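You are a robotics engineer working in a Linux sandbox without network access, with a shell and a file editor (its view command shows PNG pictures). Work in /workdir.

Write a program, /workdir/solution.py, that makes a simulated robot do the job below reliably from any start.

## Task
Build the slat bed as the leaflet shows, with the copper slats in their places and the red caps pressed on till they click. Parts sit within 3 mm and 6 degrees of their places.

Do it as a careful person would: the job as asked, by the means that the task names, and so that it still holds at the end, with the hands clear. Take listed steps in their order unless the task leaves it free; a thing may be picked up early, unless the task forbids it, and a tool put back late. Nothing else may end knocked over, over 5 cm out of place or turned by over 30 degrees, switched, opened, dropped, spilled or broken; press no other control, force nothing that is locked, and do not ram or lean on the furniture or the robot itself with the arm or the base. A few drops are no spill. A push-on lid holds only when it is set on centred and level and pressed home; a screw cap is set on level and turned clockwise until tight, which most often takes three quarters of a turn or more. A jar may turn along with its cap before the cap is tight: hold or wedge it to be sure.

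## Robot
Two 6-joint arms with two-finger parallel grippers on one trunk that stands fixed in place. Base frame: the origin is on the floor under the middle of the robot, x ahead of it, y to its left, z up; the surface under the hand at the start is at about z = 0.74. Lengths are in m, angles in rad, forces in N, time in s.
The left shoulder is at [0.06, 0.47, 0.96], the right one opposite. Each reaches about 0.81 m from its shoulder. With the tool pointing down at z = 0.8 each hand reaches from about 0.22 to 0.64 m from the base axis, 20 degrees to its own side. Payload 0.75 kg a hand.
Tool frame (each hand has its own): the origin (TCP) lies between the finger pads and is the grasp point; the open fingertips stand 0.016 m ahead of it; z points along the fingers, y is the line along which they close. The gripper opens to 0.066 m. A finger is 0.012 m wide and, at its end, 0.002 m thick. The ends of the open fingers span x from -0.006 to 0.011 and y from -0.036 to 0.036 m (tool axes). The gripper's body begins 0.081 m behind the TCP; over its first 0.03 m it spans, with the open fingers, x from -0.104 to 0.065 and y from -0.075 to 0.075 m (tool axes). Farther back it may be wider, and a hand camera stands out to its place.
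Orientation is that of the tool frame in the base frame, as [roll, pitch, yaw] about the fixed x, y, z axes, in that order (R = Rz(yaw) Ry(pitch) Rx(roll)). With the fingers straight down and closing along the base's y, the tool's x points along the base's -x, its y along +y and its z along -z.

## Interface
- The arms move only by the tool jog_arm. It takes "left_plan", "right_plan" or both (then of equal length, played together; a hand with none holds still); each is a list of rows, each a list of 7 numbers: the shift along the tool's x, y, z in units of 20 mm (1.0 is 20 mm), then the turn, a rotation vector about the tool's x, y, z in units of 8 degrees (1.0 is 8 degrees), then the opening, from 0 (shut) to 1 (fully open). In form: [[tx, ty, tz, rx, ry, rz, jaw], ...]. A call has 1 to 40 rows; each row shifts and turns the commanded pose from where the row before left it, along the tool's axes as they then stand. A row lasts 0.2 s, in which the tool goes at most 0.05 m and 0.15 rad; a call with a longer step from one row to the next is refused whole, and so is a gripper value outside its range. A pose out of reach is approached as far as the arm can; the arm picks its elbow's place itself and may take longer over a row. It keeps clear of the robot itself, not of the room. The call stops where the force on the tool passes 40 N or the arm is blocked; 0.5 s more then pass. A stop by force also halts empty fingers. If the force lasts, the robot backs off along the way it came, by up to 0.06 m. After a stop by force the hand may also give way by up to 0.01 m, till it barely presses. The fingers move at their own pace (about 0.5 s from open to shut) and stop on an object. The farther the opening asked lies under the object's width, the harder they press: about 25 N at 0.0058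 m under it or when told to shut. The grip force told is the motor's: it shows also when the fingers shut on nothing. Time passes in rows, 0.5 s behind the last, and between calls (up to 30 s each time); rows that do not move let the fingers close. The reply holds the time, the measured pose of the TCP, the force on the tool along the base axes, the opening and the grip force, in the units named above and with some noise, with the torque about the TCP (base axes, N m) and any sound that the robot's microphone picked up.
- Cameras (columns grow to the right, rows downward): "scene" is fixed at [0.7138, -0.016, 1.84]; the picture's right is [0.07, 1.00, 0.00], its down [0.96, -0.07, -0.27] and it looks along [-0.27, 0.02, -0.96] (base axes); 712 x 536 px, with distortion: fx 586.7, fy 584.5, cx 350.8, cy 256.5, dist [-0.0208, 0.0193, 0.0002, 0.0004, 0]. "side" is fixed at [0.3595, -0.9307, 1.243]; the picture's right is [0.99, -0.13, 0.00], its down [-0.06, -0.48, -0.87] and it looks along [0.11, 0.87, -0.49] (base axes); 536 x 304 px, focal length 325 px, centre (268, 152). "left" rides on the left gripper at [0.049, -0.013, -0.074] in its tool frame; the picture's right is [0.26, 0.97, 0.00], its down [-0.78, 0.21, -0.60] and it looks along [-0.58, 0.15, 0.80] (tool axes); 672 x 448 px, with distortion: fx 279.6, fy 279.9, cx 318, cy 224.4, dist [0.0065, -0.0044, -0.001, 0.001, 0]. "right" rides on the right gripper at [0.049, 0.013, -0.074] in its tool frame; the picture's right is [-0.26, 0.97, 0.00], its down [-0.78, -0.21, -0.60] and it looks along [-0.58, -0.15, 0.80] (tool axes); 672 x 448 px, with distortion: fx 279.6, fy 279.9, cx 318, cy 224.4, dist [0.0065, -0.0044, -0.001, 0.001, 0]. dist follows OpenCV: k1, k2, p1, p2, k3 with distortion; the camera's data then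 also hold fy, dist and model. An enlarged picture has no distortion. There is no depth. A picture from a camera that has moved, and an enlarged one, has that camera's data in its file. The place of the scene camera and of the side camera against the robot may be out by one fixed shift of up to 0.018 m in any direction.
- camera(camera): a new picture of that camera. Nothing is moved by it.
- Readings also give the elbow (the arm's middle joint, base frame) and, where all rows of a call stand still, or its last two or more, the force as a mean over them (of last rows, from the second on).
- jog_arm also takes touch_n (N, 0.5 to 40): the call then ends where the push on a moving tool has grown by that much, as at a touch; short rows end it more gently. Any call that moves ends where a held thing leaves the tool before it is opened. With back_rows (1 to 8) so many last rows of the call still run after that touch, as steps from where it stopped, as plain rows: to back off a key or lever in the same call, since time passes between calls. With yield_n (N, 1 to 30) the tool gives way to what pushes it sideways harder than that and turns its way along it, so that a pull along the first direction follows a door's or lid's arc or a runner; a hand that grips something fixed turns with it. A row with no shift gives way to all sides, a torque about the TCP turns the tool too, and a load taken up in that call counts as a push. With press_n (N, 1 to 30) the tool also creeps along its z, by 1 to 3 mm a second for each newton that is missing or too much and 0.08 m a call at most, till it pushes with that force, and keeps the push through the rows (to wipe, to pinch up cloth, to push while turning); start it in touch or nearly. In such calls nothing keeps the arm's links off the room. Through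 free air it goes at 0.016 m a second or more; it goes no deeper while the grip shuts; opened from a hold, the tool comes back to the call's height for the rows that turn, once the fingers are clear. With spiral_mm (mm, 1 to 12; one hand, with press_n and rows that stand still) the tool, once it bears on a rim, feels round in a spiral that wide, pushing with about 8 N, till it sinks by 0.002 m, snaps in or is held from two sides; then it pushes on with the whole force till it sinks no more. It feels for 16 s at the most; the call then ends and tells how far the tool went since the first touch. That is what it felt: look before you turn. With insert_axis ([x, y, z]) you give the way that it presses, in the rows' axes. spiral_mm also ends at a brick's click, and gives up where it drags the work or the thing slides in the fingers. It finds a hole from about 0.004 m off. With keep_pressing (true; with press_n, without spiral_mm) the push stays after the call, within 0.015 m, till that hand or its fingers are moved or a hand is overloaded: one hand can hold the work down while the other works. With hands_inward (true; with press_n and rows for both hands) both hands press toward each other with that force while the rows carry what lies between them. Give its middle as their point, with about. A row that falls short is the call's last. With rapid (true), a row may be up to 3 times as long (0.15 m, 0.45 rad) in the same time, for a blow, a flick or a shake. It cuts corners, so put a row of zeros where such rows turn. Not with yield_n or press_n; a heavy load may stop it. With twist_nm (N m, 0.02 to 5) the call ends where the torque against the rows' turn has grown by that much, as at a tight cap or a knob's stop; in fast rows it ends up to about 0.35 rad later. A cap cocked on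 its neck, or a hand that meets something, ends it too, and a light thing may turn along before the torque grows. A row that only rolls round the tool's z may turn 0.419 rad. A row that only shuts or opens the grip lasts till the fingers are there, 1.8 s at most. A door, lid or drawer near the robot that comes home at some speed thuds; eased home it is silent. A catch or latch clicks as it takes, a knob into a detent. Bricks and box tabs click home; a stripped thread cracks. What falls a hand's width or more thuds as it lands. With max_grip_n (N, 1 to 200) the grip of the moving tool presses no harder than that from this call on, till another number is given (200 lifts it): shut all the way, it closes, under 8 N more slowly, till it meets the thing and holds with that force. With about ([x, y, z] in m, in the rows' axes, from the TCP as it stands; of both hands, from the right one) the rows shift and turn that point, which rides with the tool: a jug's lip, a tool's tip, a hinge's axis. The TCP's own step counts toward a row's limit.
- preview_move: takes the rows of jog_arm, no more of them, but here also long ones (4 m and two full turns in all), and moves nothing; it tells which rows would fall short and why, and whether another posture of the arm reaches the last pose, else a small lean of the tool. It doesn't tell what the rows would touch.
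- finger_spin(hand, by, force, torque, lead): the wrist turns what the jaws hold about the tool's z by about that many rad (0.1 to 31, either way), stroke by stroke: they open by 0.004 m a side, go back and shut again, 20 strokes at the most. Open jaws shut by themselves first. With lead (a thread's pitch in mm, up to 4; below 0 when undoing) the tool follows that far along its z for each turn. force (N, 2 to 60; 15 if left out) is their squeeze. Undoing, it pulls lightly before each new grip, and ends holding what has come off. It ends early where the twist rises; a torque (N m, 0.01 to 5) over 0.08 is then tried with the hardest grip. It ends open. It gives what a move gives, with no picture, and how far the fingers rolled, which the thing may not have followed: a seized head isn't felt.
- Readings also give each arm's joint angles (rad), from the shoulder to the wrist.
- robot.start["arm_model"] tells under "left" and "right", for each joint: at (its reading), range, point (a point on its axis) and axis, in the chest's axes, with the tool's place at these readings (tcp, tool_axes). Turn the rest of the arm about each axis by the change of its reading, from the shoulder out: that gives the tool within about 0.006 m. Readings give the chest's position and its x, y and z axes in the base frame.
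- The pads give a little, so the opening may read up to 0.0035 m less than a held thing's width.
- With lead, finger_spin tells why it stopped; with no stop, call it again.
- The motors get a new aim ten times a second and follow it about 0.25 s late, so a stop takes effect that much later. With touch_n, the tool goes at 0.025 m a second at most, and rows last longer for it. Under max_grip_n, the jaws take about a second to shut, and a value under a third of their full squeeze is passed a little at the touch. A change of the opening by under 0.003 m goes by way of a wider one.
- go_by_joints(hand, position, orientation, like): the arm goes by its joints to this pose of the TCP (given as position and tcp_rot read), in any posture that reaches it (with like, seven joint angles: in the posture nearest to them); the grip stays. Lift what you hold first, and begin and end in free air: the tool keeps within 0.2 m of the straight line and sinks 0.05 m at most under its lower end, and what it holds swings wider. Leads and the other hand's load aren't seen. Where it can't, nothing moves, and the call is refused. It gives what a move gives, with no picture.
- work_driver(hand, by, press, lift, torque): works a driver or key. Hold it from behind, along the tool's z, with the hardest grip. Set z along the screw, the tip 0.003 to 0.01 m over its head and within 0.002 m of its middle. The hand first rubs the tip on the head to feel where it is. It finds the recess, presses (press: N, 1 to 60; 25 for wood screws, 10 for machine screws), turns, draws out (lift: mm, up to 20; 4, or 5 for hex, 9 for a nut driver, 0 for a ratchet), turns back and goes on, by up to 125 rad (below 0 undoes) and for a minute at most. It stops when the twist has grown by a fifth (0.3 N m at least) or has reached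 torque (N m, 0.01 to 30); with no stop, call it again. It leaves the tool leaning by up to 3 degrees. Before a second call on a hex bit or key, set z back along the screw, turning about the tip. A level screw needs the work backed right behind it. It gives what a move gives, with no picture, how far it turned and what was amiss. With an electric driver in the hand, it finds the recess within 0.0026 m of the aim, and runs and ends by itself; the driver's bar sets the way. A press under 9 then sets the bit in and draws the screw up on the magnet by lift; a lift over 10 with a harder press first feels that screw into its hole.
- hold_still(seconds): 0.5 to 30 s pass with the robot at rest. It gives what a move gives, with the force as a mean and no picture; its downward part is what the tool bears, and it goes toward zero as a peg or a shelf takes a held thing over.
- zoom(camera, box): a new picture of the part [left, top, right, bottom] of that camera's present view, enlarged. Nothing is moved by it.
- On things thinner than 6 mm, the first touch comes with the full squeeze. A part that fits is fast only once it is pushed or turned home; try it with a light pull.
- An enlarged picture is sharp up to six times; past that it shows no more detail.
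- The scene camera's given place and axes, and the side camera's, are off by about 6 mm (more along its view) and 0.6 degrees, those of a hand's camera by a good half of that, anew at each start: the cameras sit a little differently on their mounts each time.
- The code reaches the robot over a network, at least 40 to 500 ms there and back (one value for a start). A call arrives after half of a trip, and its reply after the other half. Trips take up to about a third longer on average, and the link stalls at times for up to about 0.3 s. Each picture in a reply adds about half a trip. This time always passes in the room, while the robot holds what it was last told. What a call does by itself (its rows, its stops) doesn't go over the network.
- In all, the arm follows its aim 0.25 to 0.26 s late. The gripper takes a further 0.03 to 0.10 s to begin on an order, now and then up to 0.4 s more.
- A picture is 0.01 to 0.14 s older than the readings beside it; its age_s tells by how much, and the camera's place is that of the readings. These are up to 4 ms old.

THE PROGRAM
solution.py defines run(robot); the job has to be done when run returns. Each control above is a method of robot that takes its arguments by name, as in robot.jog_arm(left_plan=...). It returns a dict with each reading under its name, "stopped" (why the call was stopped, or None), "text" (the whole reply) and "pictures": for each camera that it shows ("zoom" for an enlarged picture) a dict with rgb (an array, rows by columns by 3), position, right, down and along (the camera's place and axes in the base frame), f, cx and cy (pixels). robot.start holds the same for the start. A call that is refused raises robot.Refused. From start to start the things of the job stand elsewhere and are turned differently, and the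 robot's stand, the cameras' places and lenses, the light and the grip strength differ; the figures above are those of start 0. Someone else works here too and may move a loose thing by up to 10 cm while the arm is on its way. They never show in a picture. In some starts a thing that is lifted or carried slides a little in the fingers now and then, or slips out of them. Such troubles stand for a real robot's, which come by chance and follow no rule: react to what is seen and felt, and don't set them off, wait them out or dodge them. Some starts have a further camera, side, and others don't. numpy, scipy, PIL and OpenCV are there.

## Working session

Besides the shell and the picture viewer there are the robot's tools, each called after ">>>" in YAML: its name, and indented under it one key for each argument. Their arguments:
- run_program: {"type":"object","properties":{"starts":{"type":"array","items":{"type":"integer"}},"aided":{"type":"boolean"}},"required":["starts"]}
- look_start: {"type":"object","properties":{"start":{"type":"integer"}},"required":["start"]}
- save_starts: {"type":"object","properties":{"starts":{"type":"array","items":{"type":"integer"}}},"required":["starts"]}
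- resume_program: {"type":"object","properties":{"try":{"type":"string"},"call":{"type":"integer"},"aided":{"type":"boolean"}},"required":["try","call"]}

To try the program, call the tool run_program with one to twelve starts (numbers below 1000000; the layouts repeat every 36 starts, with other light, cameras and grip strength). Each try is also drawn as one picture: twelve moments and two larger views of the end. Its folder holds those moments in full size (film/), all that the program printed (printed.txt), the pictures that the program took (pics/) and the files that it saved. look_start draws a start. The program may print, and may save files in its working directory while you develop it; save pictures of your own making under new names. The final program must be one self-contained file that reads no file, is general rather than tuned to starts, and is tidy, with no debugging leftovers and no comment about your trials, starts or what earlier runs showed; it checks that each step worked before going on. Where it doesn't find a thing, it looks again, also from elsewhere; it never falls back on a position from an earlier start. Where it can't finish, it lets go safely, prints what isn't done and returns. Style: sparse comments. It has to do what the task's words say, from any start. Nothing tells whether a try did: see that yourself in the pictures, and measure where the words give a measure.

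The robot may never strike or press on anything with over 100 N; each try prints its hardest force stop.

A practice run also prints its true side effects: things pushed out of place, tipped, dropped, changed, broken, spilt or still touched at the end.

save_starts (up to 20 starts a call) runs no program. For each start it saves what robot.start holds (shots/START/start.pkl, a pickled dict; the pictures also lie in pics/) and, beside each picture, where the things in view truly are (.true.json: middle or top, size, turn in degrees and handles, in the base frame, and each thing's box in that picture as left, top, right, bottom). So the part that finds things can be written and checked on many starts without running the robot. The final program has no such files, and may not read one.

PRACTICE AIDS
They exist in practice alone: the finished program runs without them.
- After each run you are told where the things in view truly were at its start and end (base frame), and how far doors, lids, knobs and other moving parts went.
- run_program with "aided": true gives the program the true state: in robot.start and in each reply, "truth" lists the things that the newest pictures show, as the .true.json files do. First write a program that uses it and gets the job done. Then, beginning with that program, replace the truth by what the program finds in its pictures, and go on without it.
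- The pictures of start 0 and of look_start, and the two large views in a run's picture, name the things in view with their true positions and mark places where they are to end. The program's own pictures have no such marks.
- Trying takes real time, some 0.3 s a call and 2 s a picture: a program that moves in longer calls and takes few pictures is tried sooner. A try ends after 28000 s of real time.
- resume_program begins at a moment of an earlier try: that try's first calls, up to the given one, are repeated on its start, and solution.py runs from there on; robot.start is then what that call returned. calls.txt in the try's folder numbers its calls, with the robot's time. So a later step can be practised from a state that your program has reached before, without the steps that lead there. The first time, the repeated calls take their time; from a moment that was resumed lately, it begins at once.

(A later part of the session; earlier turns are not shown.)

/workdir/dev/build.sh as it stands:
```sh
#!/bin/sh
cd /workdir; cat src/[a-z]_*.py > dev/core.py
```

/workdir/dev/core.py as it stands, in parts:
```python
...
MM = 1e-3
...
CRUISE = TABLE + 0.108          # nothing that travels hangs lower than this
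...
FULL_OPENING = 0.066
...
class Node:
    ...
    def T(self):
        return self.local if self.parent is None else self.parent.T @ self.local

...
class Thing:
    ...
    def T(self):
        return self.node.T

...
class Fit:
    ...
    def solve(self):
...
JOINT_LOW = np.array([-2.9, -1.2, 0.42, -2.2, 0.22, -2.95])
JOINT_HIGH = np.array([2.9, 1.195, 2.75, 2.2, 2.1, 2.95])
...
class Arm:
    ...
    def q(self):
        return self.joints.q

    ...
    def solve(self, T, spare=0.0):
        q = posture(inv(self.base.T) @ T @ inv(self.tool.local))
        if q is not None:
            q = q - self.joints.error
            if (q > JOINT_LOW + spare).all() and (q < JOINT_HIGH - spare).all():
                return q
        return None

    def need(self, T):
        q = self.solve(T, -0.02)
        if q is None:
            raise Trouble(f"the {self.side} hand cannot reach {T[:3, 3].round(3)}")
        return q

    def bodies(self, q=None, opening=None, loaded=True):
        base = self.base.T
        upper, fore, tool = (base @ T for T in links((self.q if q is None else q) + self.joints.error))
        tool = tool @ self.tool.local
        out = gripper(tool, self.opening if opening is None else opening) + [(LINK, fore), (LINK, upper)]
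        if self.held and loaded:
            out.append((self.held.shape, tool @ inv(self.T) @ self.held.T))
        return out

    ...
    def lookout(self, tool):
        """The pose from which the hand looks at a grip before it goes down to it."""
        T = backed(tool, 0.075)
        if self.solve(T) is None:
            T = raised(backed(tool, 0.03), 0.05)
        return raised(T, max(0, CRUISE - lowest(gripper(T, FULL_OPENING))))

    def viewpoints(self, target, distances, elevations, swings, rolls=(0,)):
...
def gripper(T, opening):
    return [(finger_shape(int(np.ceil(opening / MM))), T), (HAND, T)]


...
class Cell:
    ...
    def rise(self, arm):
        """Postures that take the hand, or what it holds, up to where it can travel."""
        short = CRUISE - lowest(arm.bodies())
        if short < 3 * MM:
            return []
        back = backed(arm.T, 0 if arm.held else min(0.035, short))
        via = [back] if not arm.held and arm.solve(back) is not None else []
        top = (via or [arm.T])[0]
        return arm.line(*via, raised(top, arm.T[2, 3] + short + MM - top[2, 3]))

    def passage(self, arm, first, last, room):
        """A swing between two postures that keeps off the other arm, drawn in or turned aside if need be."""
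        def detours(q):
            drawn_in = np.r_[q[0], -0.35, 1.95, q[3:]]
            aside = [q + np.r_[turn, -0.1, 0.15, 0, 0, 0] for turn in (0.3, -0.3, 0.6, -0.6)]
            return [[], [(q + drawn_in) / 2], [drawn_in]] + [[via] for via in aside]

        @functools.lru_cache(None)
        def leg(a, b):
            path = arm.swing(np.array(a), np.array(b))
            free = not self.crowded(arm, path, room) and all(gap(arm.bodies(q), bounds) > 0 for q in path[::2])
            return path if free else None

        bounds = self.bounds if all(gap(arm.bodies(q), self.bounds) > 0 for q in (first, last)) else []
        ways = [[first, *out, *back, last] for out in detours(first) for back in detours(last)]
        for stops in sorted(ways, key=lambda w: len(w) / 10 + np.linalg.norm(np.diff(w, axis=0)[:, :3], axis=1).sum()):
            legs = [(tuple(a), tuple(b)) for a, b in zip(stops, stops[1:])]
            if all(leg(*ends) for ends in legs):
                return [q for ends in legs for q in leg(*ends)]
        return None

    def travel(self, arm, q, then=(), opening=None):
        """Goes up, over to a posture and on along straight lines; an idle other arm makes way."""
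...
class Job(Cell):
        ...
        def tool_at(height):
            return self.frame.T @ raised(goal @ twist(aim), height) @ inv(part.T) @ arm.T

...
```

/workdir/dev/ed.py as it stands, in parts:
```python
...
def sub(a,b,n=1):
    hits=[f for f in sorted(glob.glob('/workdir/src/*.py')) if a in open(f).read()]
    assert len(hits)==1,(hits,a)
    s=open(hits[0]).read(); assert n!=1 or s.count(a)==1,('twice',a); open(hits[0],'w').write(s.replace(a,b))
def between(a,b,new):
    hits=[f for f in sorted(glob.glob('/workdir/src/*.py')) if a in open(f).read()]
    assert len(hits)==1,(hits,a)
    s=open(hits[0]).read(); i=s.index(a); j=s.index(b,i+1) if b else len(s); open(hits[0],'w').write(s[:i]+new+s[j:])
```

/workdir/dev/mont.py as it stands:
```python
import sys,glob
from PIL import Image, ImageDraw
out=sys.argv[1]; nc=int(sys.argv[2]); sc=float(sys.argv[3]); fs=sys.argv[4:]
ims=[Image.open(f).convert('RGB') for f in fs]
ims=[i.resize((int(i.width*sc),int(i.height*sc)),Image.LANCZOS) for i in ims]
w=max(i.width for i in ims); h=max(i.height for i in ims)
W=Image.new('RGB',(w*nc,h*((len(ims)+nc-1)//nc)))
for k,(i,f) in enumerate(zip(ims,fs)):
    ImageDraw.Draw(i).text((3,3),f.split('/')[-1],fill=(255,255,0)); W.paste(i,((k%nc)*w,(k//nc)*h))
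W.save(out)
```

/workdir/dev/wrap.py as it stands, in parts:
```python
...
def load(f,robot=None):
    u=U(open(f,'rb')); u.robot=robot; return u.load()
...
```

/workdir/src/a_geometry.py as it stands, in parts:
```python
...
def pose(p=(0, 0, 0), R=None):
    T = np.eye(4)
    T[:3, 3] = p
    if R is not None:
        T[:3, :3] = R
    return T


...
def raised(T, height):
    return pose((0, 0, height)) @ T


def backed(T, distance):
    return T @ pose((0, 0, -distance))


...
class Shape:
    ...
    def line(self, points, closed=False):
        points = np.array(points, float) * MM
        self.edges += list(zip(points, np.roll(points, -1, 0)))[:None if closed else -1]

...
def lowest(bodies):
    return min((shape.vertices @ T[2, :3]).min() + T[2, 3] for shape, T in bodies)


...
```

```bash
cd /workdir; sed -n 330,640p src/e_job.py
```

```text
                return self.move(watcher, [], FULL_OPENING) if watcher.asked < FULL_OPENING else None
            if gap(watcher.bodies(q, FULL_OPENING), busy + self.bounds, 0.04) >= 0.04 \
                    and not self.crowded(watcher, watcher.swing(watcher.q, q)):
                return self.travel(watcher, q, opening=FULL_OPENING)

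    def inspect(self, arm, part):
        """Measures a part against the frame, with as many cameras as it takes."""
        context = [self.frame] + [t for t in self.contents(self.frame) if t.kind in (COMB, FENCE) and t is not part]
        focus, seen = self.around(part, 0.045 if part.kind is CAP else 0.025), 0
        node, sigma = (arm.pads, SLIP) if arm.held else (part.node, SETTLE)
        node.loosen(sigma)
        for camera, box in ((self.other(arm), focus), (arm, None), (None, focus)):
            seen += self.match(self.shoot(camera, box), [part] + context, [(node, 2.5 * sigma), (node, 6 * sigma)])
            if seen > 1 and doubt(part.node, self.frame.node, part.box()) < 0.45 * MM:
                break
        if not seen:
            raise Trouble(f"lost sight of the {part.name}")

    def offsets(self, part, goal):
        """How far the lower corners of a part lie from a pose in the frame: along, across and over it."""
        ends = part.shape.box[::2] * (1, part.kind is PAN, 0)
        return carry(inv(goal) @ inv(self.frame.T) @ part.T, ends) - ends

    def insert(self, arm, step, goal):
        """Lowers the held part into its seat; where it catches, lifts it and aims off by what it missed."""
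        part, aim = arm.held, np.zeros(6)

        def tool_at(height):
            return self.frame.T @ raised(goal @ twist(aim), height) @ inv(part.T) @ arm.T

        hover, engaged = step.entry + 0.014, max(0, step.entry - step.depth)
        over = tool_at(max(hover, CRUISE - (self.frame.T @ goal)[2, 3]))
        self.travel(arm, arm.need(over), [tool_at(hover)])
        self.watch(self.other(arm), part, part.T[:3, 1])
        part.homes.append((goal, self.frame.node))
        for _ in range(8):
            self.inspect(arm, part)
            self.move(arm, arm.line(tool_at(step.entry + 0.004), tool_at(engaged)))
            self.inspect(arm, part)
            offsets, miss = self.offsets(part, goal), untwist(inv(self.frame.T @ goal) @ part.T)
            if offsets[:, 2].max() < engaged + max(0.002, step.depth / 2) \
                    and abs(offsets[:, :2]).max() < (3 if step.entry else 1.6) * MM:
                home = raised(arm.T, -offsets[:, 2].mean() - 1.5 * MM)
                if step.entry:
                    self.move(arm, arm.line(home))
                if arm.miss(home, [PAD])[1] < 6 * MM or step.kind is CAP:
                    return self.release(arm, self.frame.node)
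            miss[0] -= np.clip(miss[4] / np.radians(2), -1, 1) * MM
            aim = np.clip(aim - miss * (0.6, 0.6, 0, 0, 0, 0.5), -spread(4, 1), spread(4, 1))
            self.move(arm, arm.line(raised(arm.T, 0.01), tool_at(hover)))
        raise Trouble(f"the {part.name} does not go in")

    def set_down(self, arm, T):
        part = arm.held
        tool = T @ inv(part.T) @ arm.T
        self.travel(arm, arm.need(raised(tool, CRUISE - T[2, 3])), [raised(tool, 0.01), raised(tool, -2 * MM)])
        self.release(arm)
        part.node.reset(self.grounded(part.T), ROUGH / 2)

    def move_cap(self, cap, spots):
        for T in spots[:25]:
            legs = self.route(cap, T)
            if legs:
                return self.set_down(self.fetch(cap, legs), legs[0].end.at)
        raise Trouble("no place to stand a cap")

    def thumb(self, cap, top):
        """An arm and a pose in which its shut fingertips rest on a cap's top."""
        options = []
        for arm, heading, lean in itertools.product(self.arms, range(0, 360, 20), (0, 10, 20, 30, 40, 48)):
            R = pointing(np.radians(heading), np.radians(lean))
            tool = pose(top - R @ (0.009 if lean else 0.0035, 0, 0.0165), R)
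            q = arm.solve(tool, 0.03)
            if q is not None and arm.solve(arm.lookout(tool)) is not None:
                options.append((strain(q) + (lean / 30) ** 2 + 0.3 * abs(q - arm.q).max(), arm, tool))
        for _, arm, tool in sorted(options, key=lambda o: o[0]):
            if gap(gripper(raised(tool, 0.003), 0), self.bodies(cap) + self.bounds, 0.005) >= 0.005:
                return arm, tool
        raise Trouble("a cap is out of reach")

    def press(self, cap, goal):
        """Pushes a cap down with the shut fingertips, harder and harder until it clicks."""
        arm, tool = self.thumb(cap, carry(self.frame.T @ goal, (0, 0, (CAP_TOP + 2) * MM)))
        self.travel(arm, arm.need(arm.lookout(tool)), opening=0)
        self.move(arm, arm.line(raised(tool, 0.015), tool))
        easy, drift = arm.aim, np.zeros(3)
        for force in (8, 14, 19, 23, 27, 31):
            J = joint_axes(arm.q, pose(-links(arm.q)[2][:3, 3]))
            drift = drift + 0.7 * (arm.T - tool)[:3, 3] * (1, 1, 0)
            aim = easy - GIVE * J[2] * force - np.linalg.solve(J, np.r_[drift, 0, 0, 0])
            self.send({arm: list(np.linspace(arm.aim, aim, 4)[1:])})
            if self.clicked or arm.miss(tool, [PAD])[0] > 0.008:
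                break
        self.send({arm: list(np.linspace(arm.aim, easy, 4)[1:])})
        self.move(arm, arm.line(raised(tool, 0.03)))

    def fit(self, step):
        goal = self.frame.T @ step.seat
        loose = [arm.held for arm in self.arms if arm.held] or [t for t in self.parts(step.name) if t.seat is None]
        loose.sort(key=lambda t: (t is not self.part, np.linalg.norm(t.T[:3, 3] - goal[:3, 3])))
        part, legs = next(((t, legs) for t in loose if (legs := self.route(t, goal))), (loose[0], None))
        if legs is None and step.kind is CAP:
            self.move_cap(part, sorted(self.free_spots(), key=lambda T: max(
                np.linalg.norm(arm.shoulder - T[:3, 3]) for arm in self.arms)))
            legs = self.route(part, goal)
        if legs is None:
            raise Trouble(f"no way to take the {part.name} to its place")
        goal = inv(self.frame.T) @ legs[-1].end.at
        arm = self.fetch(part, legs)
        self.clicked = False
        self.insert(arm, step, goal)
        self.move(arm, self.rise(arm))
        if step.kind is CAP:
            print("cap before", self.offsets(part, goal)[0] * 1e3)
            self.inspect(arm, part)
            print("cap seen", self.offsets(part, goal)[0] * 1e3)
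            self.press(part, goal)
            if not self.clicked:
                print("no click")
            part.node.loosen(spread((0.5, 0.5, 3), (1, 1, 0)))
        else:
            self.move(arm, [], FULL_OPENING)
        self.inspect(arm, part)
        if abs(self.offsets(part, goal)).max() > 2.5 * MM and step.kind is not CAP:
            raise Trouble(f"the {part.name} does not sit right")
        part.seat, self.part = goal, None

    # ------------------------------------------------------------ the frame

    def reach_cost(self, centres, yaws, reach):
        """How awkward the remaining steps are with the frame at each of these places."""
        lengthwise = np.c_[np.cos(yaws), np.sin(yaws)]
        crosswise = lengthwise[:, ::-1] * (-1, 1)
        total = 0
        for step in self.todo:
            supply = np.mean([t.T[:3, 3] for t in self.parts(step.name) if t.seat is None], axis=0)
            home = min(self.arms, key=lambda a: np.linalg.norm(a.shoulder - supply))
            spot = centres + step.seat[0, 3] * lengthwise + step.seat[1, 3] * crosswise
            axis = crosswise if step.kind is SLAT else lengthwise
            costs = []
            for arm in self.arms:
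                way = spot - arm.shoulder[:2]
                distance = np.linalg.norm(way, axis=1)
                along = distance if step.kind is CAP else abs((way * axis).sum(1))
                spare = reach ** 2 - distance ** 2 + along ** 2
                stretch = np.maximum(0, along - np.sqrt(np.maximum(spare, 0))) / (0.125 if step.kind in (CAP, PAN) else 0.16)
                costs.append(np.where((spare < 0) | (stretch > 1), 30 + 100 * distance, stretch ** 2) + 0.35 * (arm is not home))
            total = total + np.minimum(*costs)
        return total

    def frame_goal(self):
        """The place for the frame that best trades reach against the way there."""
        here = self.frame.T
        moves = corners(np.arange(-0.2, 0.021, 0.01), np.arange(-0.08, 0.081, 0.01), np.radians(range(-30, 31, 10)))
        moves[abs(moves) < 1e-9] = 0
        centres, yaws = here[:2, 3] + moves[:, :2], yaw_of(here) + moves[:, 2]
        fixed = [t for t in self.things if t.kind is not CAP and self.frame.node not in t.node.lineage()]
        points = np.vstack([carry(t.T, t.shape.skin[::3])[:, :2] for t in fixed])
        points = points[np.linalg.norm(points - here[:2, 3], axis=1) < 0.4]

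        def room(move):
            local = (points - here[:2, 3] - move[:2]) @ rot_z(yaw_of(here) + move[2])[:2, :2]
            return (abs(local) - FRAME.high[:2]).max(1).min()

        near_side = centres[:, 0] - np.c_[abs(np.cos(yaws)), abs(np.sin(yaws))] @ FRAME.high[:2]
        cost = self.reach_cost(centres, yaws, 0.585) + 1.5 * moves.any(1) + 10 * np.linalg.norm(moves[:, :2], axis=1) \
            + 5 * abs(moves[:, 2]) + 30 * np.maximum(0, self.edge - near_side) + 100 * (centres[:, 0] < self.edge + 0.06)
        needed = min(0.015, room(np.zeros(3)) - 2 * MM)
        best = next(i for i in np.argsort(cost) if all(room(moves[i] * share) >= needed for share in (1, 0.66, 0.33)))
        return flat(*centres[best], TABLE, yaws[best]) if moves[best].any() else None

    def sliding_grips(self, goal):
        """Grips on the frame's walls, for both hands if they can, that pull it straight to the goal."""
        here, obstacles = self.frame.T, self.bodies(self.frame, *self.contents(self.frame)) + self.bounds
        pull = (goal - here)[:3, 3] + (-1e-3, 0, 0)
        pull /= np.linalg.norm(pull)
        options = {arm: [] for arm in self.arms}
        for arm, (kind, yaw) in itertools.product(self.arms, ((LONG_WALL, 0), (END_WALL, np.pi / 2))):
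            for hold in holds(arm, kind, here @ flat(0, 0, 0, yaw)):
                last = goal @ inv(here) @ hold.tool
                q = arm.solve(last, 0.06)
                above = arm.solve(arm.lookout(hold.tool))
                if q is not None and above is not None and hold.tool[:3, 3] @ pull > here[:3, 3] @ pull - 0.05 \
                        and self.has_room(kind, hold, kind.wide, self.bodies() + self.bounds) \
                        and gap(gripper(last, 0.03), obstacles, 0.008) >= 0.008:
                    lever = hold.tool[:3, 3] - here[:3, 3]
                    options[arm].append((0.5 * (hold.cost + strain(q)) - 5 * lever @ pull, np.cross(pull, lever)[2],
                                         arm, kind, hold, (above, hold.q, q)))
        teams = [(a[0] + b[0] + ((a[1] + b[1]) / 0.07) ** 2 + (0.15 / (abs(a[1] - b[1]) + 0.02)) ** 2, (a, b))
                 for a, b in itertools.product(*options.values())]
        teams += [(a[0] + (a[1] / 0.03) ** 2 + 12, (a,)) for arm in self.arms for a in options[arm]]
        for _, team in sorted(teams, key=lambda t: t[0]):
            if len(team) == 1 or all(gap(self.arms[0].bodies(a, 0.04), self.arms[1].bodies(b, 0.04)) >= 0.02
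                                     for a, b in itertools.product(team[0][-1], team[1][-1])):
                return [(arm, kind, hold.tool) for _, _, arm, kind, hold, _ in team]
        raise Trouble("the frame is out of reach")

    def slide(self, goal):
        team = self.sliding_grips(goal)
        hands = [arm for arm, _, _ in team]
        start = self.frame.T
        goal = inv(start) @ goal
        for arm, _, tool in team:
            self.poise(arm, self.frame, inv(start) @ tool)
            arm.busy = True
        for arm, kind, tool in team:
            self.grasp(arm, self.frame, kind, inv(start) @ tool)
        goal, targets = self.frame.T @ goal, {arm: arm.T for arm in hands}
        for _ in range(14):
            here = self.frame.T
            left = untwist(inv(here) @ goal)
            size = max(np.linalg.norm(left[:3]), abs(left[5]) * 0.2)
            if size < 0.006 or any(arm.miss(targets[arm], [PAD])[0] > 0.035 for arm in hands):
                break
            shift = here @ twist(left * min(1, 0.025 / size)) @ inv(here)
            before = np.mean([arm.T[:3, 3] for arm in hands], axis=0)
            self.send({arm: arm.lead([arm.need(between(targets[arm], shift @ targets[arm], share)) for share in eased(5)])
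                       for arm in hands})
            targets = {arm: shift @ T for arm, T in targets.items()}
            moved = np.mean([arm.T[:3, 3] for arm in hands], axis=0) - before
            self.frame.node.reset(flat(*(here[:2, 3] + moved[:2]), TABLE, yaw_of(here)), ROUGH)
            self.follow(self.frame, self.scene)
            if not self.match(self.shoot(focus=self.around(self.frame)), [self.frame]):
                break
        self.send({arm: list(np.linspace(arm.aim, arm.q - trail(arm.q).mean(0), 4)[1:]) for arm in hands})
        for arm, kind, _ in team:
            self.move(arm, [], (kind.thickness + kind.wide) * MM)
        for arm in hands:
            self.move(arm, self.rise(arm))
            arm.busy = False
        self.frame.node.loosen(ROCKED)
        for camera in [None] + hands:
            self.match(self.shoot(camera, None if camera else self.around(self.frame)), [self.frame])

    def place_frame(self):
        """Slides the frame to where every place in it can be reached, if it is not there."""
        for _ in range(3):
            goal = self.frame_goal()
            if goal is None:
                return
            swept = [(SWEEP, between(self.frame.T, goal, share)) for share in (0, 0.5, 1, 1.1)]
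            for cap in self.parts("cap"):
                if cap.seat is None and gap([cap.body], swept) < 0.02:
                    self.move_cap(cap, sorted(self.free_spots(swept), key=lambda T: np.linalg.norm((T - cap.T)[:3, 3])))
            self.slide(goal)

    # ------------------------------------------------------------ the whole

    def recover(self):
        """Frees the hands after a step went wrong, and makes sure of the frame and the part in question."""
        for arm in self.arms:
            arm.busy = False
            if arm.held and arm.opening < arm.held.kind.thickness * MM / 3:
                arm.held.node.reset(self.grounded(arm.held.T), ROUGH)
                arm.held = None
        for arm in self.arms:
            if not arm.held and arm.asked < FULL_OPENING:
                self.move(arm, [], min(FULL_OPENING, max(arm.asked, arm.opening + 0.007)))
        self.park()
        doubtful = [self.frame]
        if self.part and not any(arm.held for arm in self.arms):
            holders = [node for _, node in self.part.homes] + [self.part.node.parent]
            doubtful += [t for t in (self.tray, self.rack) if t.node in holders] + [self.part]
        for thing in doubtful:
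            leeway = [(thing.node, ROUGH if thing.node.parent is None else 3 * SETTLE)]
            if not self.match(self.shoot(focus=self.around(thing)), [thing] + self.contents(thing), leeway):
                self.find(thing)

    def attempt(self, action, *args):
        troubles = []
        while len(troubles) < 7:
            try:
                if troubles:
                    self.recover()
                return action(*args)
            except Trouble as trouble:
                troubles.append(trouble)
        raise troubles[-1]

    def build(self):
        if self.frame is None:
            self.survey()
            for arm in self.arms:
                self.calibrate(arm)
        if len(self.todo) == 19:
            self.attempt(self.place_frame)
        while self.todo:
            self.attempt(self.fit, self.todo[0])
            self.todo.pop(0)
        self.park()


def run(robot):
    job = Job(robot)
    job.build()
```

```bash
cd /workdir; cat dev/dry.py; cat dev/wrap.py; cat dev/t27.py; cat dev/lg.sh
```

```text
"""Kinematic dry run of the whole job on the saved layouts: planning only."""
import os
os.environ['OMP_NUM_THREADS']=os.environ['OPENBLAS_NUM_THREADS']='1'
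import traceback,sys,pickle,time,collections; sys.path.insert(0,'/workdir/dev')
from core import *; import core; from lay import layout
np.set_printoptions(suppress=True,linewidth=220,precision=1)
def fmt(T): return '(%.0f %.0f %.0f)'%(*(T[:2,3]*1e3),np.degrees(yaw_of(T)))
class R:
    class Refused(Exception): pass
class Dry(Job):
    def __init__(s,n,jitter=0):
        r=R(); r.start=pickle.load(open(f'/workdir/shots/{n}/start.pkl','rb')); super().__init__(r)
        s.n=n; s.rows=0; s.notes=[]; s.costs=[]; s.hits=collections.Counter(); s.check=True; s.thick=0
        rng=np.random.default_rng(n+100*jitter)
        if jitter:
            for a in s.arms: s.world.x[a.joints.slots]=rng.normal(size=6)*[.005,.008,.008,.02,.04,.04]; s.world.x[a.base.slots]=rng.normal(size=6)*spread(4,.3)
    def survey(s):
        L=layout(s.n); v=View(s.pictures['scene'],s.scene); s.edge=Chart(v,0).table_edge(); s.adrift=False
        P=lambda a:flat(a[0],a[1],TABLE,np.radians(a[2]))
        c1=max(L['slat comb'],key=lambda a:a[1]); S=np.array(L['steel slat']+L['copper slat'])
        s.frame=s.add('frame',FRAME,P(L['slat frame'][0]),ROUGH)
        s.tray=s.add('tray',TRAY,P(c1)@flat(0,-.1075,0),ROUGH); s.rack=s.add('rack',RACK,P((*S[:,:2].mean(0),S[0,2])),ROUGH)
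        for y in TRAY_COMBS: s.add('comb',COMB.shape,seat(0,y,HOLDER_FLOOR),IN_HOLDER,COMB,s.tray.node)
        for i,y in enumerate(NOTCHES): s.add('copper slat' if i>5 else 'steel slat',SLAT.shape,seat(0,y,HOLDER_FLOOR),IN_HOLDER,SLAT,s.rack.node)
        far=max(t.box()[:,0].max() for t in (s.frame,s.tray,s.rack)); s.bounds=[(BACKDROP,flat(far+.04,0,TABLE))]
        s.add('pan',PAN.shape,s.grounded(P(L['slag pan'][0])),ROUGH,PAN)
        for f in L['fence']: s.add('fence',FENCE.shape,s.grounded(P(f)),ROUGH,FENCE)
        caps=[s.grounded(T) for T in candidates(v,'cap') if T[0,3]>s.edge and gap([(CAP.shape,raised(s.grounded(T),.002))],s.bounds+s.bodies())>0][:4]
        for i in range(4-len(caps)): caps.append(s.grounded(s.tray.T@flat(-.1+.06*i,-.18,0))); s.notes.append('fakecap')
        for T in caps: s.add('cap',CAP.shape,T,ROUGH,CAP)
        for a in s.arms: a.joints.q=a.rest; a.aim_at(a.rest)
    def shoot(s,*a,**k): return None
    def match(s,*a,**k): return True
    def jump(s,arm,q): arm.joints.q=q
    def inspect(s,*a): pass
    def send(s,aims,wait=0,**k):
        for arm,a in aims.items():
            if len(a): arm.joints.q=a[-1]+trail(a[-1]).mean(0); arm.aim_at(a[-1])
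        s.clicked=True
    def move(s,arm,postures,opening=None,**k):
        if opening is not None: arm.asked=opening; arm.opening=opening or s.thick*MM
        s.rows+=len(postures)+5; s.clicked=True
        who=sys._getframe(1).f_code.co_name
        if s.check and who in('travel',):
            for q in postures[::2]:
                B=arm.bodies(q,loaded=False)
                for t in s.things:
                    if t is not arm.held and t is not s.part and gap(B,[t.body],.001)<0: s.hits[t.name+':'+sys._getframe(2).f_code.co_name]+=1
        if len(postures): arm.joints.q=postures[-1]; arm.aim_at(postures[-1])
    def grasp(s,arm,thing,kind,grip): s.thick=kind.thickness; super().grasp(arm,thing,kind,grip)
    def route(s,part,goal):
        r=super().route(part,goal)
        if r: s.costs.append((part.name.split()[-1][:2],len(r),r[-1].end.cost))
        return r
    def slide(s,goal):
        team=s.sliding_grips(goal); s.notes.append(f"slide{len(team)} {fmt(s.frame.T)}>{fmt(goal)}"); start=s.frame.T
        for arm,_,tool in team: s.poise(arm,s.frame,inv(start)@tool); arm.busy=True
        s.frame.node.reset(goal,ROUGH)
        for arm,_,tool in team: arm.joints.q=arm.need(goal@inv(start)@tool); arm.opening=.022; s.move(arm,s.rise(arm)); arm.busy=False
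    def recover(s): raise Stop()
    def attempt(s,action,*args):
        try: return action(*args)
        except Trouble as e: raise Stop(f'{e} @{len(s.todo)} '+'<'.join(f.name for f in traceback.extract_tb(e.__traceback__)[:0:-1]))
class Stop(Exception): pass
def one(n,jitter=0):
    j=Dry(n,jitter); t=time.time(); res='ok'
    try: j.build()
    except (Stop,Trouble) as e: res='FAIL '+str(e)
    worst={}
    for k,l,c in j.costs: worst[k]=max(worst.get(k,0),c)
    near=j.frame.box()[:,0].min()-j.edge
    return f"{n:2d} {res} {' '.join(j.notes)} edge{near*1e3:+.0f} ho{sum(l>1 for _,l,_ in j.costs)} "+' '.join(f'{k}{c:.1f}' for k,c in worst.items())+f" rows{j.rows} {dict(j.hits) or ''} {time.time()-t:.0f}s",j
def line(a): return one(*a)[0]
if __name__=='__main__':
    jit=int(os.environ.get('J',0))
    with multiprocessing.Pool(2) as p:
        for l in p.imap(line,[(n,jit) for n in (list(map(int,sys.argv[1:])) or range(36))]): print(l,flush=True)
import os
os.environ['OMP_NUM_THREADS']=os.environ['OPENBLAS_NUM_THREADS']='1'
import sys,time,pickle,glob,traceback,functools,importlib.util,shutil
import numpy as np, cv2
np.set_printoptions(suppress=True,linewidth=220,precision=1)
shutil.copy('/workdir/dev/core.py','core_used.py') if os.path.basename(os.getcwd())!='workdir' else None
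sys.path.insert(0,'/workdir/dev')
import core
from core import *
LOG=None; N=[0]; NOW=[0.0]; FITS=[0]; DEPTH=[0]
def log(*a):
    if a[0]=='  err': print(*a,end='',file=LOG,flush=True)
    else: print(f'\n[{N[0]:4d}]'+' '*DEPTH[0],*a,end='',file=LOG,flush=True)
def fmt(T): return '(%.1f %.1f %.1f | %.1f t%.1f)'%(*(T[:3,3]*1e3),np.degrees(yaw_of(T)),np.degrees(np.arccos(np.clip(abs(T[2,2]),0,1))))
GLOB={k:v for k,v in vars(core).items() if isinstance(v,(Shape,Kind))}
GLOB.update({k+'.shape':v.shape for k,v in list(GLOB.items()) if isinstance(v,Kind) and v.shape is not FRAME})
IDS={id(v):k for k,v in GLOB.items()}
class P(pickle.Pickler):
    def persistent_id(s,o):
        if isinstance(o,Spy): return 'robot'
        if isinstance(o,np.ndarray) and o.dtype==np.uint8 and o.ndim==3: return ('img',)+o.shape
        return IDS.get(id(o))
class U(pickle.Unpickler):
    robot=None
    def persistent_load(s,k):
        if isinstance(k,tuple): return np.zeros(k[1:],'u1')
        return s.robot if k=='robot' else GLOB[k]
def dump(o,f):
    with open(f,'wb') as h: P(h).dump(o)
def load(f,robot=None):
    u=U(open(f,'rb')); u.robot=robot; return u.load()
class Spy:
    def __init__(s,r): s.r=r; s.start=r.start; s.Refused=r.Refused; s.f=open('calls.pkl','wb'); s.job=None; s.last=r.start
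    def __getattr__(s,name):
        def call(**k):
            try: r=getattr(s.r,name)(**k)
            except s.Refused as e:
                N[0]+=1; log('REFUSED',name,e); raise
            N[0]+=1; NOW[0]=r.get('time',NOW[0]); s.last=r
            slim={a:b for a,b in r.items() if a!='pictures'}
            aims={a.side:a.aim.copy() for a in s.job.arms} if s.job else None
            pickle.dump((N[0],name,k,slim,aims),s.f); s.f.flush()
            if name not in('camera','zoom'):
                sides=[h for h in('left','right') if h+'_plan' in k or k.get('hand')==h]
                snd=' | '.join(l for l in r['text'].split('\n') if not l.startswith(('time','left','right','chest','stopped')))[:120]
                log('.',name[:3],*[f"{h[0]} n{len(k.get(h+'_plan',[]))} F{np.array(r[h+'_force'])} o{r[h+'_opening']*1e3:.1f}" for h in sides],r['stopped'] or '',snd)
            return r
        return call
def overlay(fit,name,tag=''):
    v=fit.view; im=np.ascontiguousarray(v.rgb[...,::-1]); s=2 if BIG else 1
    if s>1: im=cv2.resize(im,None,fx=s,fy=s,interpolation=cv2.INTER_CUBIC)
    keep=fit.world.x.copy()
    for z,col in((np.zeros_like(fit.z),(255,0,255)),(fit.z,(0,255,0))):
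        fit.world.x=fit.origin+fit.gain@z
        for k,(thing,pts,*_) in enumerate(getattr(fit,'sets',[])):
            if col[0] and k: continue
            for u in v.pixel(carry(thing.T,pts)):
                if abs(u).max()<5000: cv2.circle(im,tuple(np.round(((u+.5)*s-.5)*16).astype(int).tolist()),10,col if k==0 else (255,255,0),-1,cv2.LINE_AA,4)
    fit.world.x=keep
    cv2.putText(im,tag,(4,im.shape[0]-6),0,.45,(0,255,255),1,cv2.LINE_AA)
    cv2.imwrite(name,im,[1,88])
BIG=False; GOAL={}; MOVES=[]
def patch():
    oi=Fit.__init__
    def init(s,view,things,*a,**k):
        job=SPY[0].job; FITS[0]+=1; tag=f'f/{N[0]:04d}_{FITS[0]:03d}'
        if SAVE: 
            rgb,lg,maps=view.rgb,view.log,view.maps; view.log=None; view.maps={}
            dump((job,view,things,cv2.imencode('.png',rgb)[1].tobytes()),tag+'.pkl'); view.log,view.maps=lg,maps
        t0=time.time(); before=things[0].T; oi(s,view,things,*a,**k)
        keep=s.world.x.copy(); s.world.x=s.origin+s.gain@s.z; after=things[0].T; s.world.x=keep
        cam=next((a.side for a in job.arms if view.node.parent is a.camera),'scene')
        txt=f'{cam} f{view.f:.0f} '+' '.join(f'{t.name[:2] if i else t.name}:{s.share[t]:.2f}/{s.count[t]}' for i,t in enumerate(things[:6]))+f' z2={s.z@s.z:.0f}'
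        log('fit',tag[2:],txt,'d',(after-before)[:3,3]*1e3,fmt(after),'%.1fs'%(time.time()-t0)); overlay(s,tag+'.jpg',txt)
    Fit.__init__=init
    def trace(cls,name,show=None,ck=False):
        f=getattr(cls,name,None)
        if f is None: return
        @functools.wraps(f)
        def g(s,*a,**k):
            SPY[0].job=s
            if ck: dump(s,f'ck_{NOW[0]:.2f}.pkl'); log('CK',f'{NOW[0]:.2f}')
            log(name,*[getattr(x,'side',None) or getattr(x,'name',None) or (fmt(x) if getattr(x,'shape',0)==(4,4) else '') for x in a]); DEPTH[0]+=1
            try:
                r=f(s,*a,**k)
                if show: log('->',name,show(s,r,*a))
                return r
            except Trouble as e:
                if not hasattr(e,'told'): e.told=1; log('TROUBLE',e); print(f'[{N[0]}] T:',str(e)[:90])
                raise
            finally: DEPTH[0]-=1
        setattr(cls,name,g)
    for n in 'survey calibrate poise take release watch insert set_down move_cap press slide grasp find locate recover'.split(): trace(Job,n)
    trace(Job,'place_frame',ck=True); trace(Job,'fit',ck=True)
    trace(Job,'frame_goal',lambda s,r:r is not None and fmt(s.frame.T)+fmt(r))
    trace(Job,'route',lambda s,r,*a:r and [(l.arm.side,l.end.grip,'%.1f'%l.end.cost) for l in r])
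    trace(Job,'inspect',lambda s,r,arm,p,*a:fmt(inv(s.frame.T)@p.T)+' doubt %.2f'%(1e3*doubt(p.node,s.frame.node,p.box())))
    om=Arm.miss
    def miss(s,T,marks):
        r=om(s,T,marks); log('miss',(carry(s.T,marks)-carry(T,marks)).mean(0)*1e3,np.array(r)*1e3); return r
    Arm.miss=miss
    ol=Arm.lead
    def lead(s,postures):
        if len(postures): GOAL[s.side]=(postures[-1],s.q,s.held.name if s.held else '',sys._getframe(2).f_code.co_name)
        return ol(s,postures)
    Arm.lead=lead
    osend=Cell.send
    def send(s,aims,*a,**k):
        osend(s,aims,*a,**k)
        for arm in aims:
            g=GOAL.pop(arm.side,None)
            if g:
                MOVES.append((N[0],arm.side,*g,arm.q,arm.aim)); log('  err',(links(arm.q)[2]-links(g[0])[2])[:3,3]*1e3)
    Cell.send=send
SPY=[None]; SAVE=True
def run(robot,main=None):
    global LOG
    LOG=open('log.txt','w'); os.makedirs('f',exist_ok=True); patch(); spy=SPY[0]=Spy(robot); t0=time.time()
    try:
        if robot.start.get('time',1)>0:
            f=open('/workdir/dev/resume.txt').read().strip(); log('resume',f); NOW[0]=float(f.split('ck_')[1][:-4])
            job=load(f,spy); job.__dict__.setdefault('part',None); [t.__dict__.setdefault('homes',[]) for t in job.things]; spy.job=job
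            N[0]=int([l for l in open(os.path.dirname(f)+'/log.txt') if f"CK {NOW[0]:.2f}" in l][0][1:5])
        else: job=Job(spy); spy.job=job
        (main or Job.build)(job)
    except Exception as e:
        log(traceback.format_exc()); print('EXC',repr(e)[:200],traceback.extract_tb(e.__traceback__)[-1][1:3])
    job=spy.job
    if job:
        dump(job,'end.pkl'); pickle.dump(MOVES,open('moves.pkl','wb'))
        for t in job.things: log('end',t.name,fmt(t.T),fmt(inv(job.frame.T)@t.T) if t.seat is not None else '')
        print('calls',N[0],'sim %.0fs'%NOW[0],'real %.0fs'%(time.time()-t0),'todo',len(job.todo))
import sys; sys.path.insert(0,'/workdir/dev')
from dry import *
for n in map(int,sys.argv[1:]):
    l,j=one(n); print(l[:60]); st=j.todo[0]; goal=j.frame.T@st.seat
    caps=[t for t in j.parts('cap') if t.seat is None]; ob=j.bodies(caps[0])+j.bounds
    print(' goal',fmt(goal),[round(np.linalg.norm((goal[:3,3]-a.shoulder)[:2]),3) for a in j.arms],'caps',[fmt(c.T) for c in caps])
    for a in j.arms:
        H=holds(a,CAP,goal); print('  ',a.side,'ends',sorted({LEANS[h.grip] for h in H}),'free',sorted({LEANS[h.grip] for h in H if j.has_room(CAP,h,CAP.slack,ob)}),end=' ')
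        for c in caps:
            H=holds(a,CAP,c.T); print('| st',sorted({LEANS[h.grip] for h in H if j.has_room(CAP,h,CAP.wide,j.bodies(c)+j.bounds) and LEANS[h.grip]>=20}),end='')
        print()
#!/bin/sh
# lg.sh run from to : log lines of calls from..to
awk -v a=$2 -v b=$3 '/Traceback/{exit} /^\[/{n=substr($0,2,4)+0; if(n>=a&&n<=b) print}' /workdir/runs/$1/log.txt | grep -v "${4:-^$}" | sed 's/  */ /g' | cut -c1-180
```

View /workdir/start0/pics/000_scene.png

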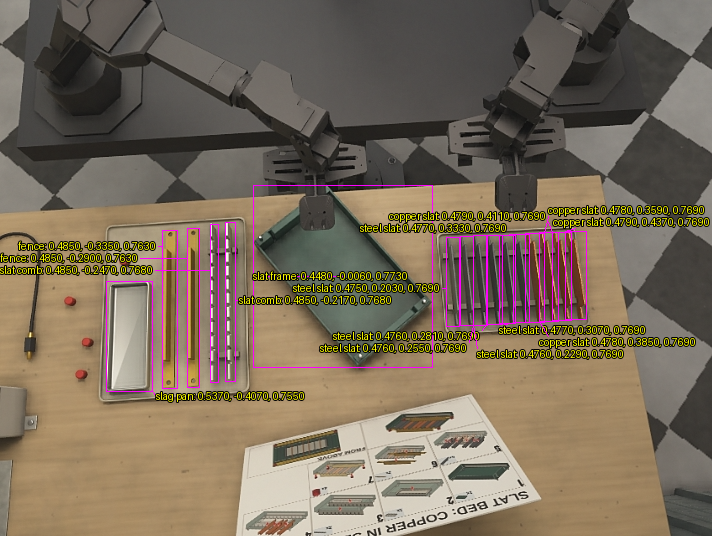

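```bash
cd /workdir; cat dev/lay.py; time python dev/dry.py 2>&1 | cut -c1-230
```

```text
import json,glob,numpy as np,pickle
def layout(n):
    seen={}
    for f in sorted(glob.glob(f'/workdir/shots/{n}/pics/000_*.true.json')):
        for t in json.load(open(f))['things']: seen[(t['name'],tuple(t['centre']))]=t
    out={}
    for t in seen.values(): out.setdefault(t['name'],[]).append((t['centre'][0],t['centre'][1],t['yaw']))
    return out
if __name__=='__main__':
  for n in range(36):
    L=layout(n); sl=sorted(L['steel slat']+L['copper slat'],key=lambda a:a[1])
    print(n,'F',L['slat frame'],'P',L.get('slag pan'),'C',sorted(L['slat comb'],key=lambda a:-a[1]),'E',sorted(L['fence'],key=lambda a:-a[1]),'S',len(sl),sl[0],sl[-1])
 0 ok slide2 (448 -6 -144)>(428 -6 -144) edge-16 ho0 pa0.0 co0.0 sl0.0 fe0.0 ca0.6 rows3873  5s
 1 FAIL no place to stand a cap @2 move_cap<fit slide2 (596 -53 -87)>(456 -53 -87) edge-6 ho5 pa0.0 co0.2 sl1.6 fe0.2 ca0.0 rows4146  6s
 2 FAIL no way to take the cap to its place @4 fit slide2 (506 -59 1)>(406 11 1) edge-4 ho0 ca0.0 pa0.0 co0.7 sl0.4 fe1.1 rows2666  4s
 3 ok slide2 (482 -73 -174)>(402 -43 -174) edge-27 ho0 pa0.0 co0.0 sl0.8 fe0.0 ca0.8 rows3620  4s
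 4 FAIL no place to stand a cap @2 move_cap<fit slide2 (563 27 170)>(443 57 180) edge-83 ho2 pa0.4 co0.7 sl0.6 fe0.5 ca0.2 rows3628  6s
 5 FAIL no way to take the cap to its place @3 fit slide2 (512 1 85)>(362 21 85) edge+30 ho0 pa0.0 co0.0 sl0.5 fe0.0 ca0.5 rows2876  4s
 6 FAIL no way to take the cap to its place @2 fit slide2 (547 45 -142)>(467 35 -142) edge-76 ho0 pa0.2 co0.3 sl0.1 fe0.3 ca0.6 rows3064  4s
 7 FAIL no way to take the cap to its place @1 fit fakecap slide2 (571 -15 162)>(441 -15 162) edge-108 ho5 pa0.0 co0.8 sl1.3 fe1.3 ca0.2 rows4178  5s
 8 ok slide2 (573 19 -10)>(433 49 0) edge-42 ho2 pa0.2 co1.5 sl0.6 fe1.1 ca0.4 rows4031  5s
 9 FAIL the left hand cannot reach [0.5 0.3 0.9] @7 need<poise<take<fetch<fit fakecap fakecap slide2 (571 27 -3)>(431 57 -3) edge-57 ho1 pa0.2 co1.5 sl0.5 rows2242  3s
10 ok fakecap slide2 (498 -24 -13)>(418 -44 -13) edge-7 ho3 pa0.0 co0.2 sl1.1 fe0.5 ca0.5 rows3702  4s
11 ok slide2 (512 -102 -92)>(402 -92 -92) edge+32 ho5 pa0.0 co0.0 sl1.2 fe0.0 ca0.3 rows4246  5s
12 FAIL no way to take the cap to its place @1 fit slide2 (558 -30 -171)>(428 -0 -171) edge-89 ho0 ca0.3 pa0.0 co0.4 sl0.5 fe0.5 rows3468  4s
13 FAIL the right hand cannot reach [ 0.5 -0.3  0.9] @17 need<poise<take<fetch<fit slide2 (466 6 177)>(406 16 177) edge-22 ho0 pa0.0 co1.0 rows655  1s
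14 FAIL the left hand cannot reach [0.6 0.3 0.9] @14 need<poise<take<fetch<fit slide1 (645 -111 -93)>(475 -101 -93) edge+1 ho2 ca0.0 pa0.0 co0.0 sl3.3 rows1610 {'cap:set_down': 2} 3s
15 ok slide2 (504 -14 175)>(404 26 175) edge-21 ho2 ca0.2 pa0.0 co1.5 sl0.5 fe0.7 rows3959  5s
16 ok slide2 (470 60 16)>(420 -0 16) edge-10 ho0 ca0.7 pa0.0 co0.2 sl0.2 fe0.2 rows3687  5s
17 ok slide2 (489 2 -90)>(359 2 -90) edge+45 ho1 pa0.0 co0.0 sl0.8 fe0.0 ca2.5 rows3951  5s
18 ok  edge+157 ho8 pa0.0 co0.1 sl1.2 fe0.2 ca0.2 rows4694  6s
19 FAIL the left hand cannot reach [0.5 0.3 0.9] @7 need<poise<take<fetch<fit slide2 (552 -62 -7)>(462 -102 -7) edge-19 ho6 pa0.0 co0.0 sl1.1 rows2698  3s
20 FAIL no way to take the cap to its place @2 fit slide2 (514 34 -89)>(364 54 -89) edge+3 ho0 pa0.0 co0.2 sl0.2 fe0.2 ca0.2 rows3285  5s
21 FAIL the right hand cannot reach [ 0.5 -0.3  0.9] @6 need<poise<take<fetch<fit fakecap slide2 (481 2 -28)>(441 -18 -28) edge-7 ho7 pa0.0 co1.6 sl1.2 fe0.9 rows3088  4s
22 FAIL the left hand cannot reach [0.6 0.4 0.9] @13 need<poise<take<fetch<fit slide2 (541 -90 167)>(471 -100 167) edge-17 ho3 pa0.0 co0.1 sl1.6 rows1421  2s
23 ok  edge+43 ho4 pa0.0 co0.0 sl1.1 fe0.0 ca0.3 rows3919  5s
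24 ok slide2 (503 -23 21)>(433 -13 21) edge-46 ho0 pa0.0 co0.2 sl0.3 fe0.2 ca1.2 rows3462  5s
25 ok slide2 (484 -92 179)>(374 -82 179) edge+3 ho0 pa0.0 co0.0 sl1.2 fe0.0 ca0.2 rows3722  5s
26 FAIL no way to take the cap to its place @1 fit slide2 (451 -3 179)>(411 7 179) edge-2 ho0 pa0.0 co0.7 sl0.6 fe1.7 ca0.2 rows3494  5s
27 ok slide2 (538 -50 -88)>(388 -40 -88) edge+15 ho3 ca0.9 pa0.0 co0.0 sl1.2 fe0.0 rows4273  5s
28 FAIL the right hand cannot reach [ 0.5 -0.2  0.9] @13 need<line<rise<fit  edge+113 ho4 pa0.0 co0.0 sl1.2 rows1850  2s
29 FAIL no way to take the cap to its place @4 fit fakecap slide2 (551 -18 -1)>(411 22 -1) edge-59 ho1 pa0.0 co1.9 sl0.6 fe1.1 ca0.0 rows2722  4s
30 FAIL the right hand cannot reach [0.4 0.  0.9]  edge+140 ho8 pa0.0 co0.2 sl1.2 fe0.4 ca0.3 rows5073  7s
multiprocessing.pool.RemoteTraceback: 
"""
Traceback (most recent call last):
  File "/workdir/dev/dry.py", line 73, in line
    def line(a): return one(*a)[0]
                        ~~~^^^^
  File "/workdir/dev/dry.py", line 67, in one
    try: j.build()
         ~~~~~~~^^
  File "/workdir/dev/core.py", line 1784, in build
    self.calibrate(arm)
    ~~~~~~~~~~~~~~^^^^^
  File "/workdir/dev/core.py", line 1335, in calibrate
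    first = min(options, key=lambda o: strain(o[0]) + abs(o[0][3:]).max() / 3 + (o[1] is middle))
ValueError: min() iterable argument is empty
"""

The above exception was the direct cause of the following exception:

Traceback (most recent call last):
  File "/workdir/dev/dry.py", line 78, in <module>
    for l in p.imap(line,[(n,jit) for n in (list(map(int,sys.argv[1:])) or range(36))]): print(l,flush=True)
             ~~~~~~^^^^^^^^^^^^^^^^^^^^^^^^^^^^^^^^^^^^^^^^^^^^^^^^^^^^^^^^^^^^^^^^^^^^
ValueError: min() iterable argument is empty
real	1m12.166s
user	2m22.908s
sys	0m0.233s
```

```bash
cd /workdir; python - <<'E'
import pickle
s=pickle.load(open('shots/0/start.pkl','rb'))
print(s['arm_model']['left']['range'],s['arm_model']['right']['range'])
E
PYTHONPATH=dev python - <<'E'
from ed import *
sub('''            if (q > JOINT_LOW + spare).all() and (q < JOINT_HIGH - spare).all():
''','''            if (q > JOINT_LOW + spare).all() and (q < JOINT_HIGH - spare).all() \\
                    and q[2] > JOINT_LOW[2] + min(5 * spare, 0.15):
''')
sub('''    def bodies(self, q=None, opening=None, loaded=True):
''','''    def drawn_in(self, T):
        """The pose, brought nearer to the shoulder if it lies just out of reach."""
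        inward = (self.shoulder - T[:3, 3]) * (1, 1, 0)
        poses = (pose(d * inward / np.linalg.norm(inward)) @ T for d in np.arange(0, 0.06, 0.003))
        return next((P for P in poses if self.solve(P, 0.002) is not None), T)

    def bodies(self, q=None, opening=None, loaded=True):
''')
sub('''        return raised(T, max(0, CRUISE - lowest(gripper(T, FULL_OPENING))))
''','''        return self.drawn_in(raised(T, max(0, CRUISE - lowest(gripper(T, FULL_OPENING)))))
''')
between('''        back = backed(arm.T, 0 if arm.held else min(0.035, short))''','''    def passage(''','''        clear = backed(arm.T, min(0.035, short))
        if arm.held or arm.solve(clear) is None:
            clear = arm.drawn_in(raised(arm.T, min(0.045, short)))
        top = raised(clear, arm.T[2, 3] + short + MM - clear[2, 3])
        return arm.line(top) if arm.held and arm.solve(top) is not None else arm.line(clear, arm.drawn_in(top))

''')
sub('''        self.travel(arm, arm.need(over), [tool_at(hover)])''','''        self.travel(arm, arm.need(arm.drawn_in(over)), [tool_at(hover)])''')
sub('''        self.travel(arm, arm.need(raised(tool, CRUISE - T[2, 3])), [raised(tool, 0.01), raised(tool, -2 * MM)])''','''        over = arm.drawn_in(raised(tool, CRUISE - T[2, 3]))
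        self.travel(arm, arm.need(over), [raised(tool, 0.01), raised(tool, -2 * MM)])''')
E
sh dev/build.sh; cat dev/ed.py; python dev/lay.py | sed -n '15p;32p' | cut -c1-400
```

```text
[[-3.05433, 3.05433], [-1.81514, 1.22173], [0.0, 0.0], [0.03491, 3.10669], [-3.05433, 3.05433], [-1.8326, 2.19911], [-3.05433, 3.05433]] [[-3.05433, 3.05433], [-1.81514, 1.22173], [0.0, 0.0], [0.03491, 3.10669], [-3.05433, 3.05433], [-1.8326, 2.19911], [-3.05433, 3.05433]]
import glob
def sub(a,b,n=1):
    hits=[f for f in sorted(glob.glob('/workdir/src/*.py')) if a in open(f).read()]
    assert len(hits)==1,(hits,a)
    s=open(hits[0]).read(); assert n!=1 or s.count(a)==1,('twice',a); open(hits[0],'w').write(s.replace(a,b))
def between(a,b,new):
    hits=[f for f in sorted(glob.glob('/workdir/src/*.py')) if a in open(f).read()]
    assert len(hits)==1,(hits,a)
    s=open(hits[0]).read(); i=s.index(a); j=s.index(b,i+1) if b else len(s); open(hits[0],'w').write(s[:i]+new+s[j:])
14 F [(0.645, -0.111, -93.0)] P [(0.637, -0.512, 1.0)] C [(0.581, -0.323, 1.0), (0.582, -0.353, 1.0)] E [(0.583, -0.396, 1.0), (0.584, -0.441, 1.0)] S 10 (0.505, 0.102, -12.0) (0.553, 0.331, -12.0)
31 F [(0.522, -0.249, -89.0)] P [(0.386, -0.772, 178.0)] C [(0.485, -0.467, 0.0), (0.485, -0.497, 0.0)] E [(0.485, -0.54, 0.0), (0.485, -0.585, 0.0)] S 10 (0.475, -0.045, -2.0) (0.485, 0.188, -2.0)
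```

```bash
cd /workdir; python dev/mont.py v/l31.png 2 1 shots/31/pics/000_scene.png shots/14/pics/000_scene.png shots/7/pics/000_scene.png shots/1/pics/000_scene.png
```

```text
(no output)
```

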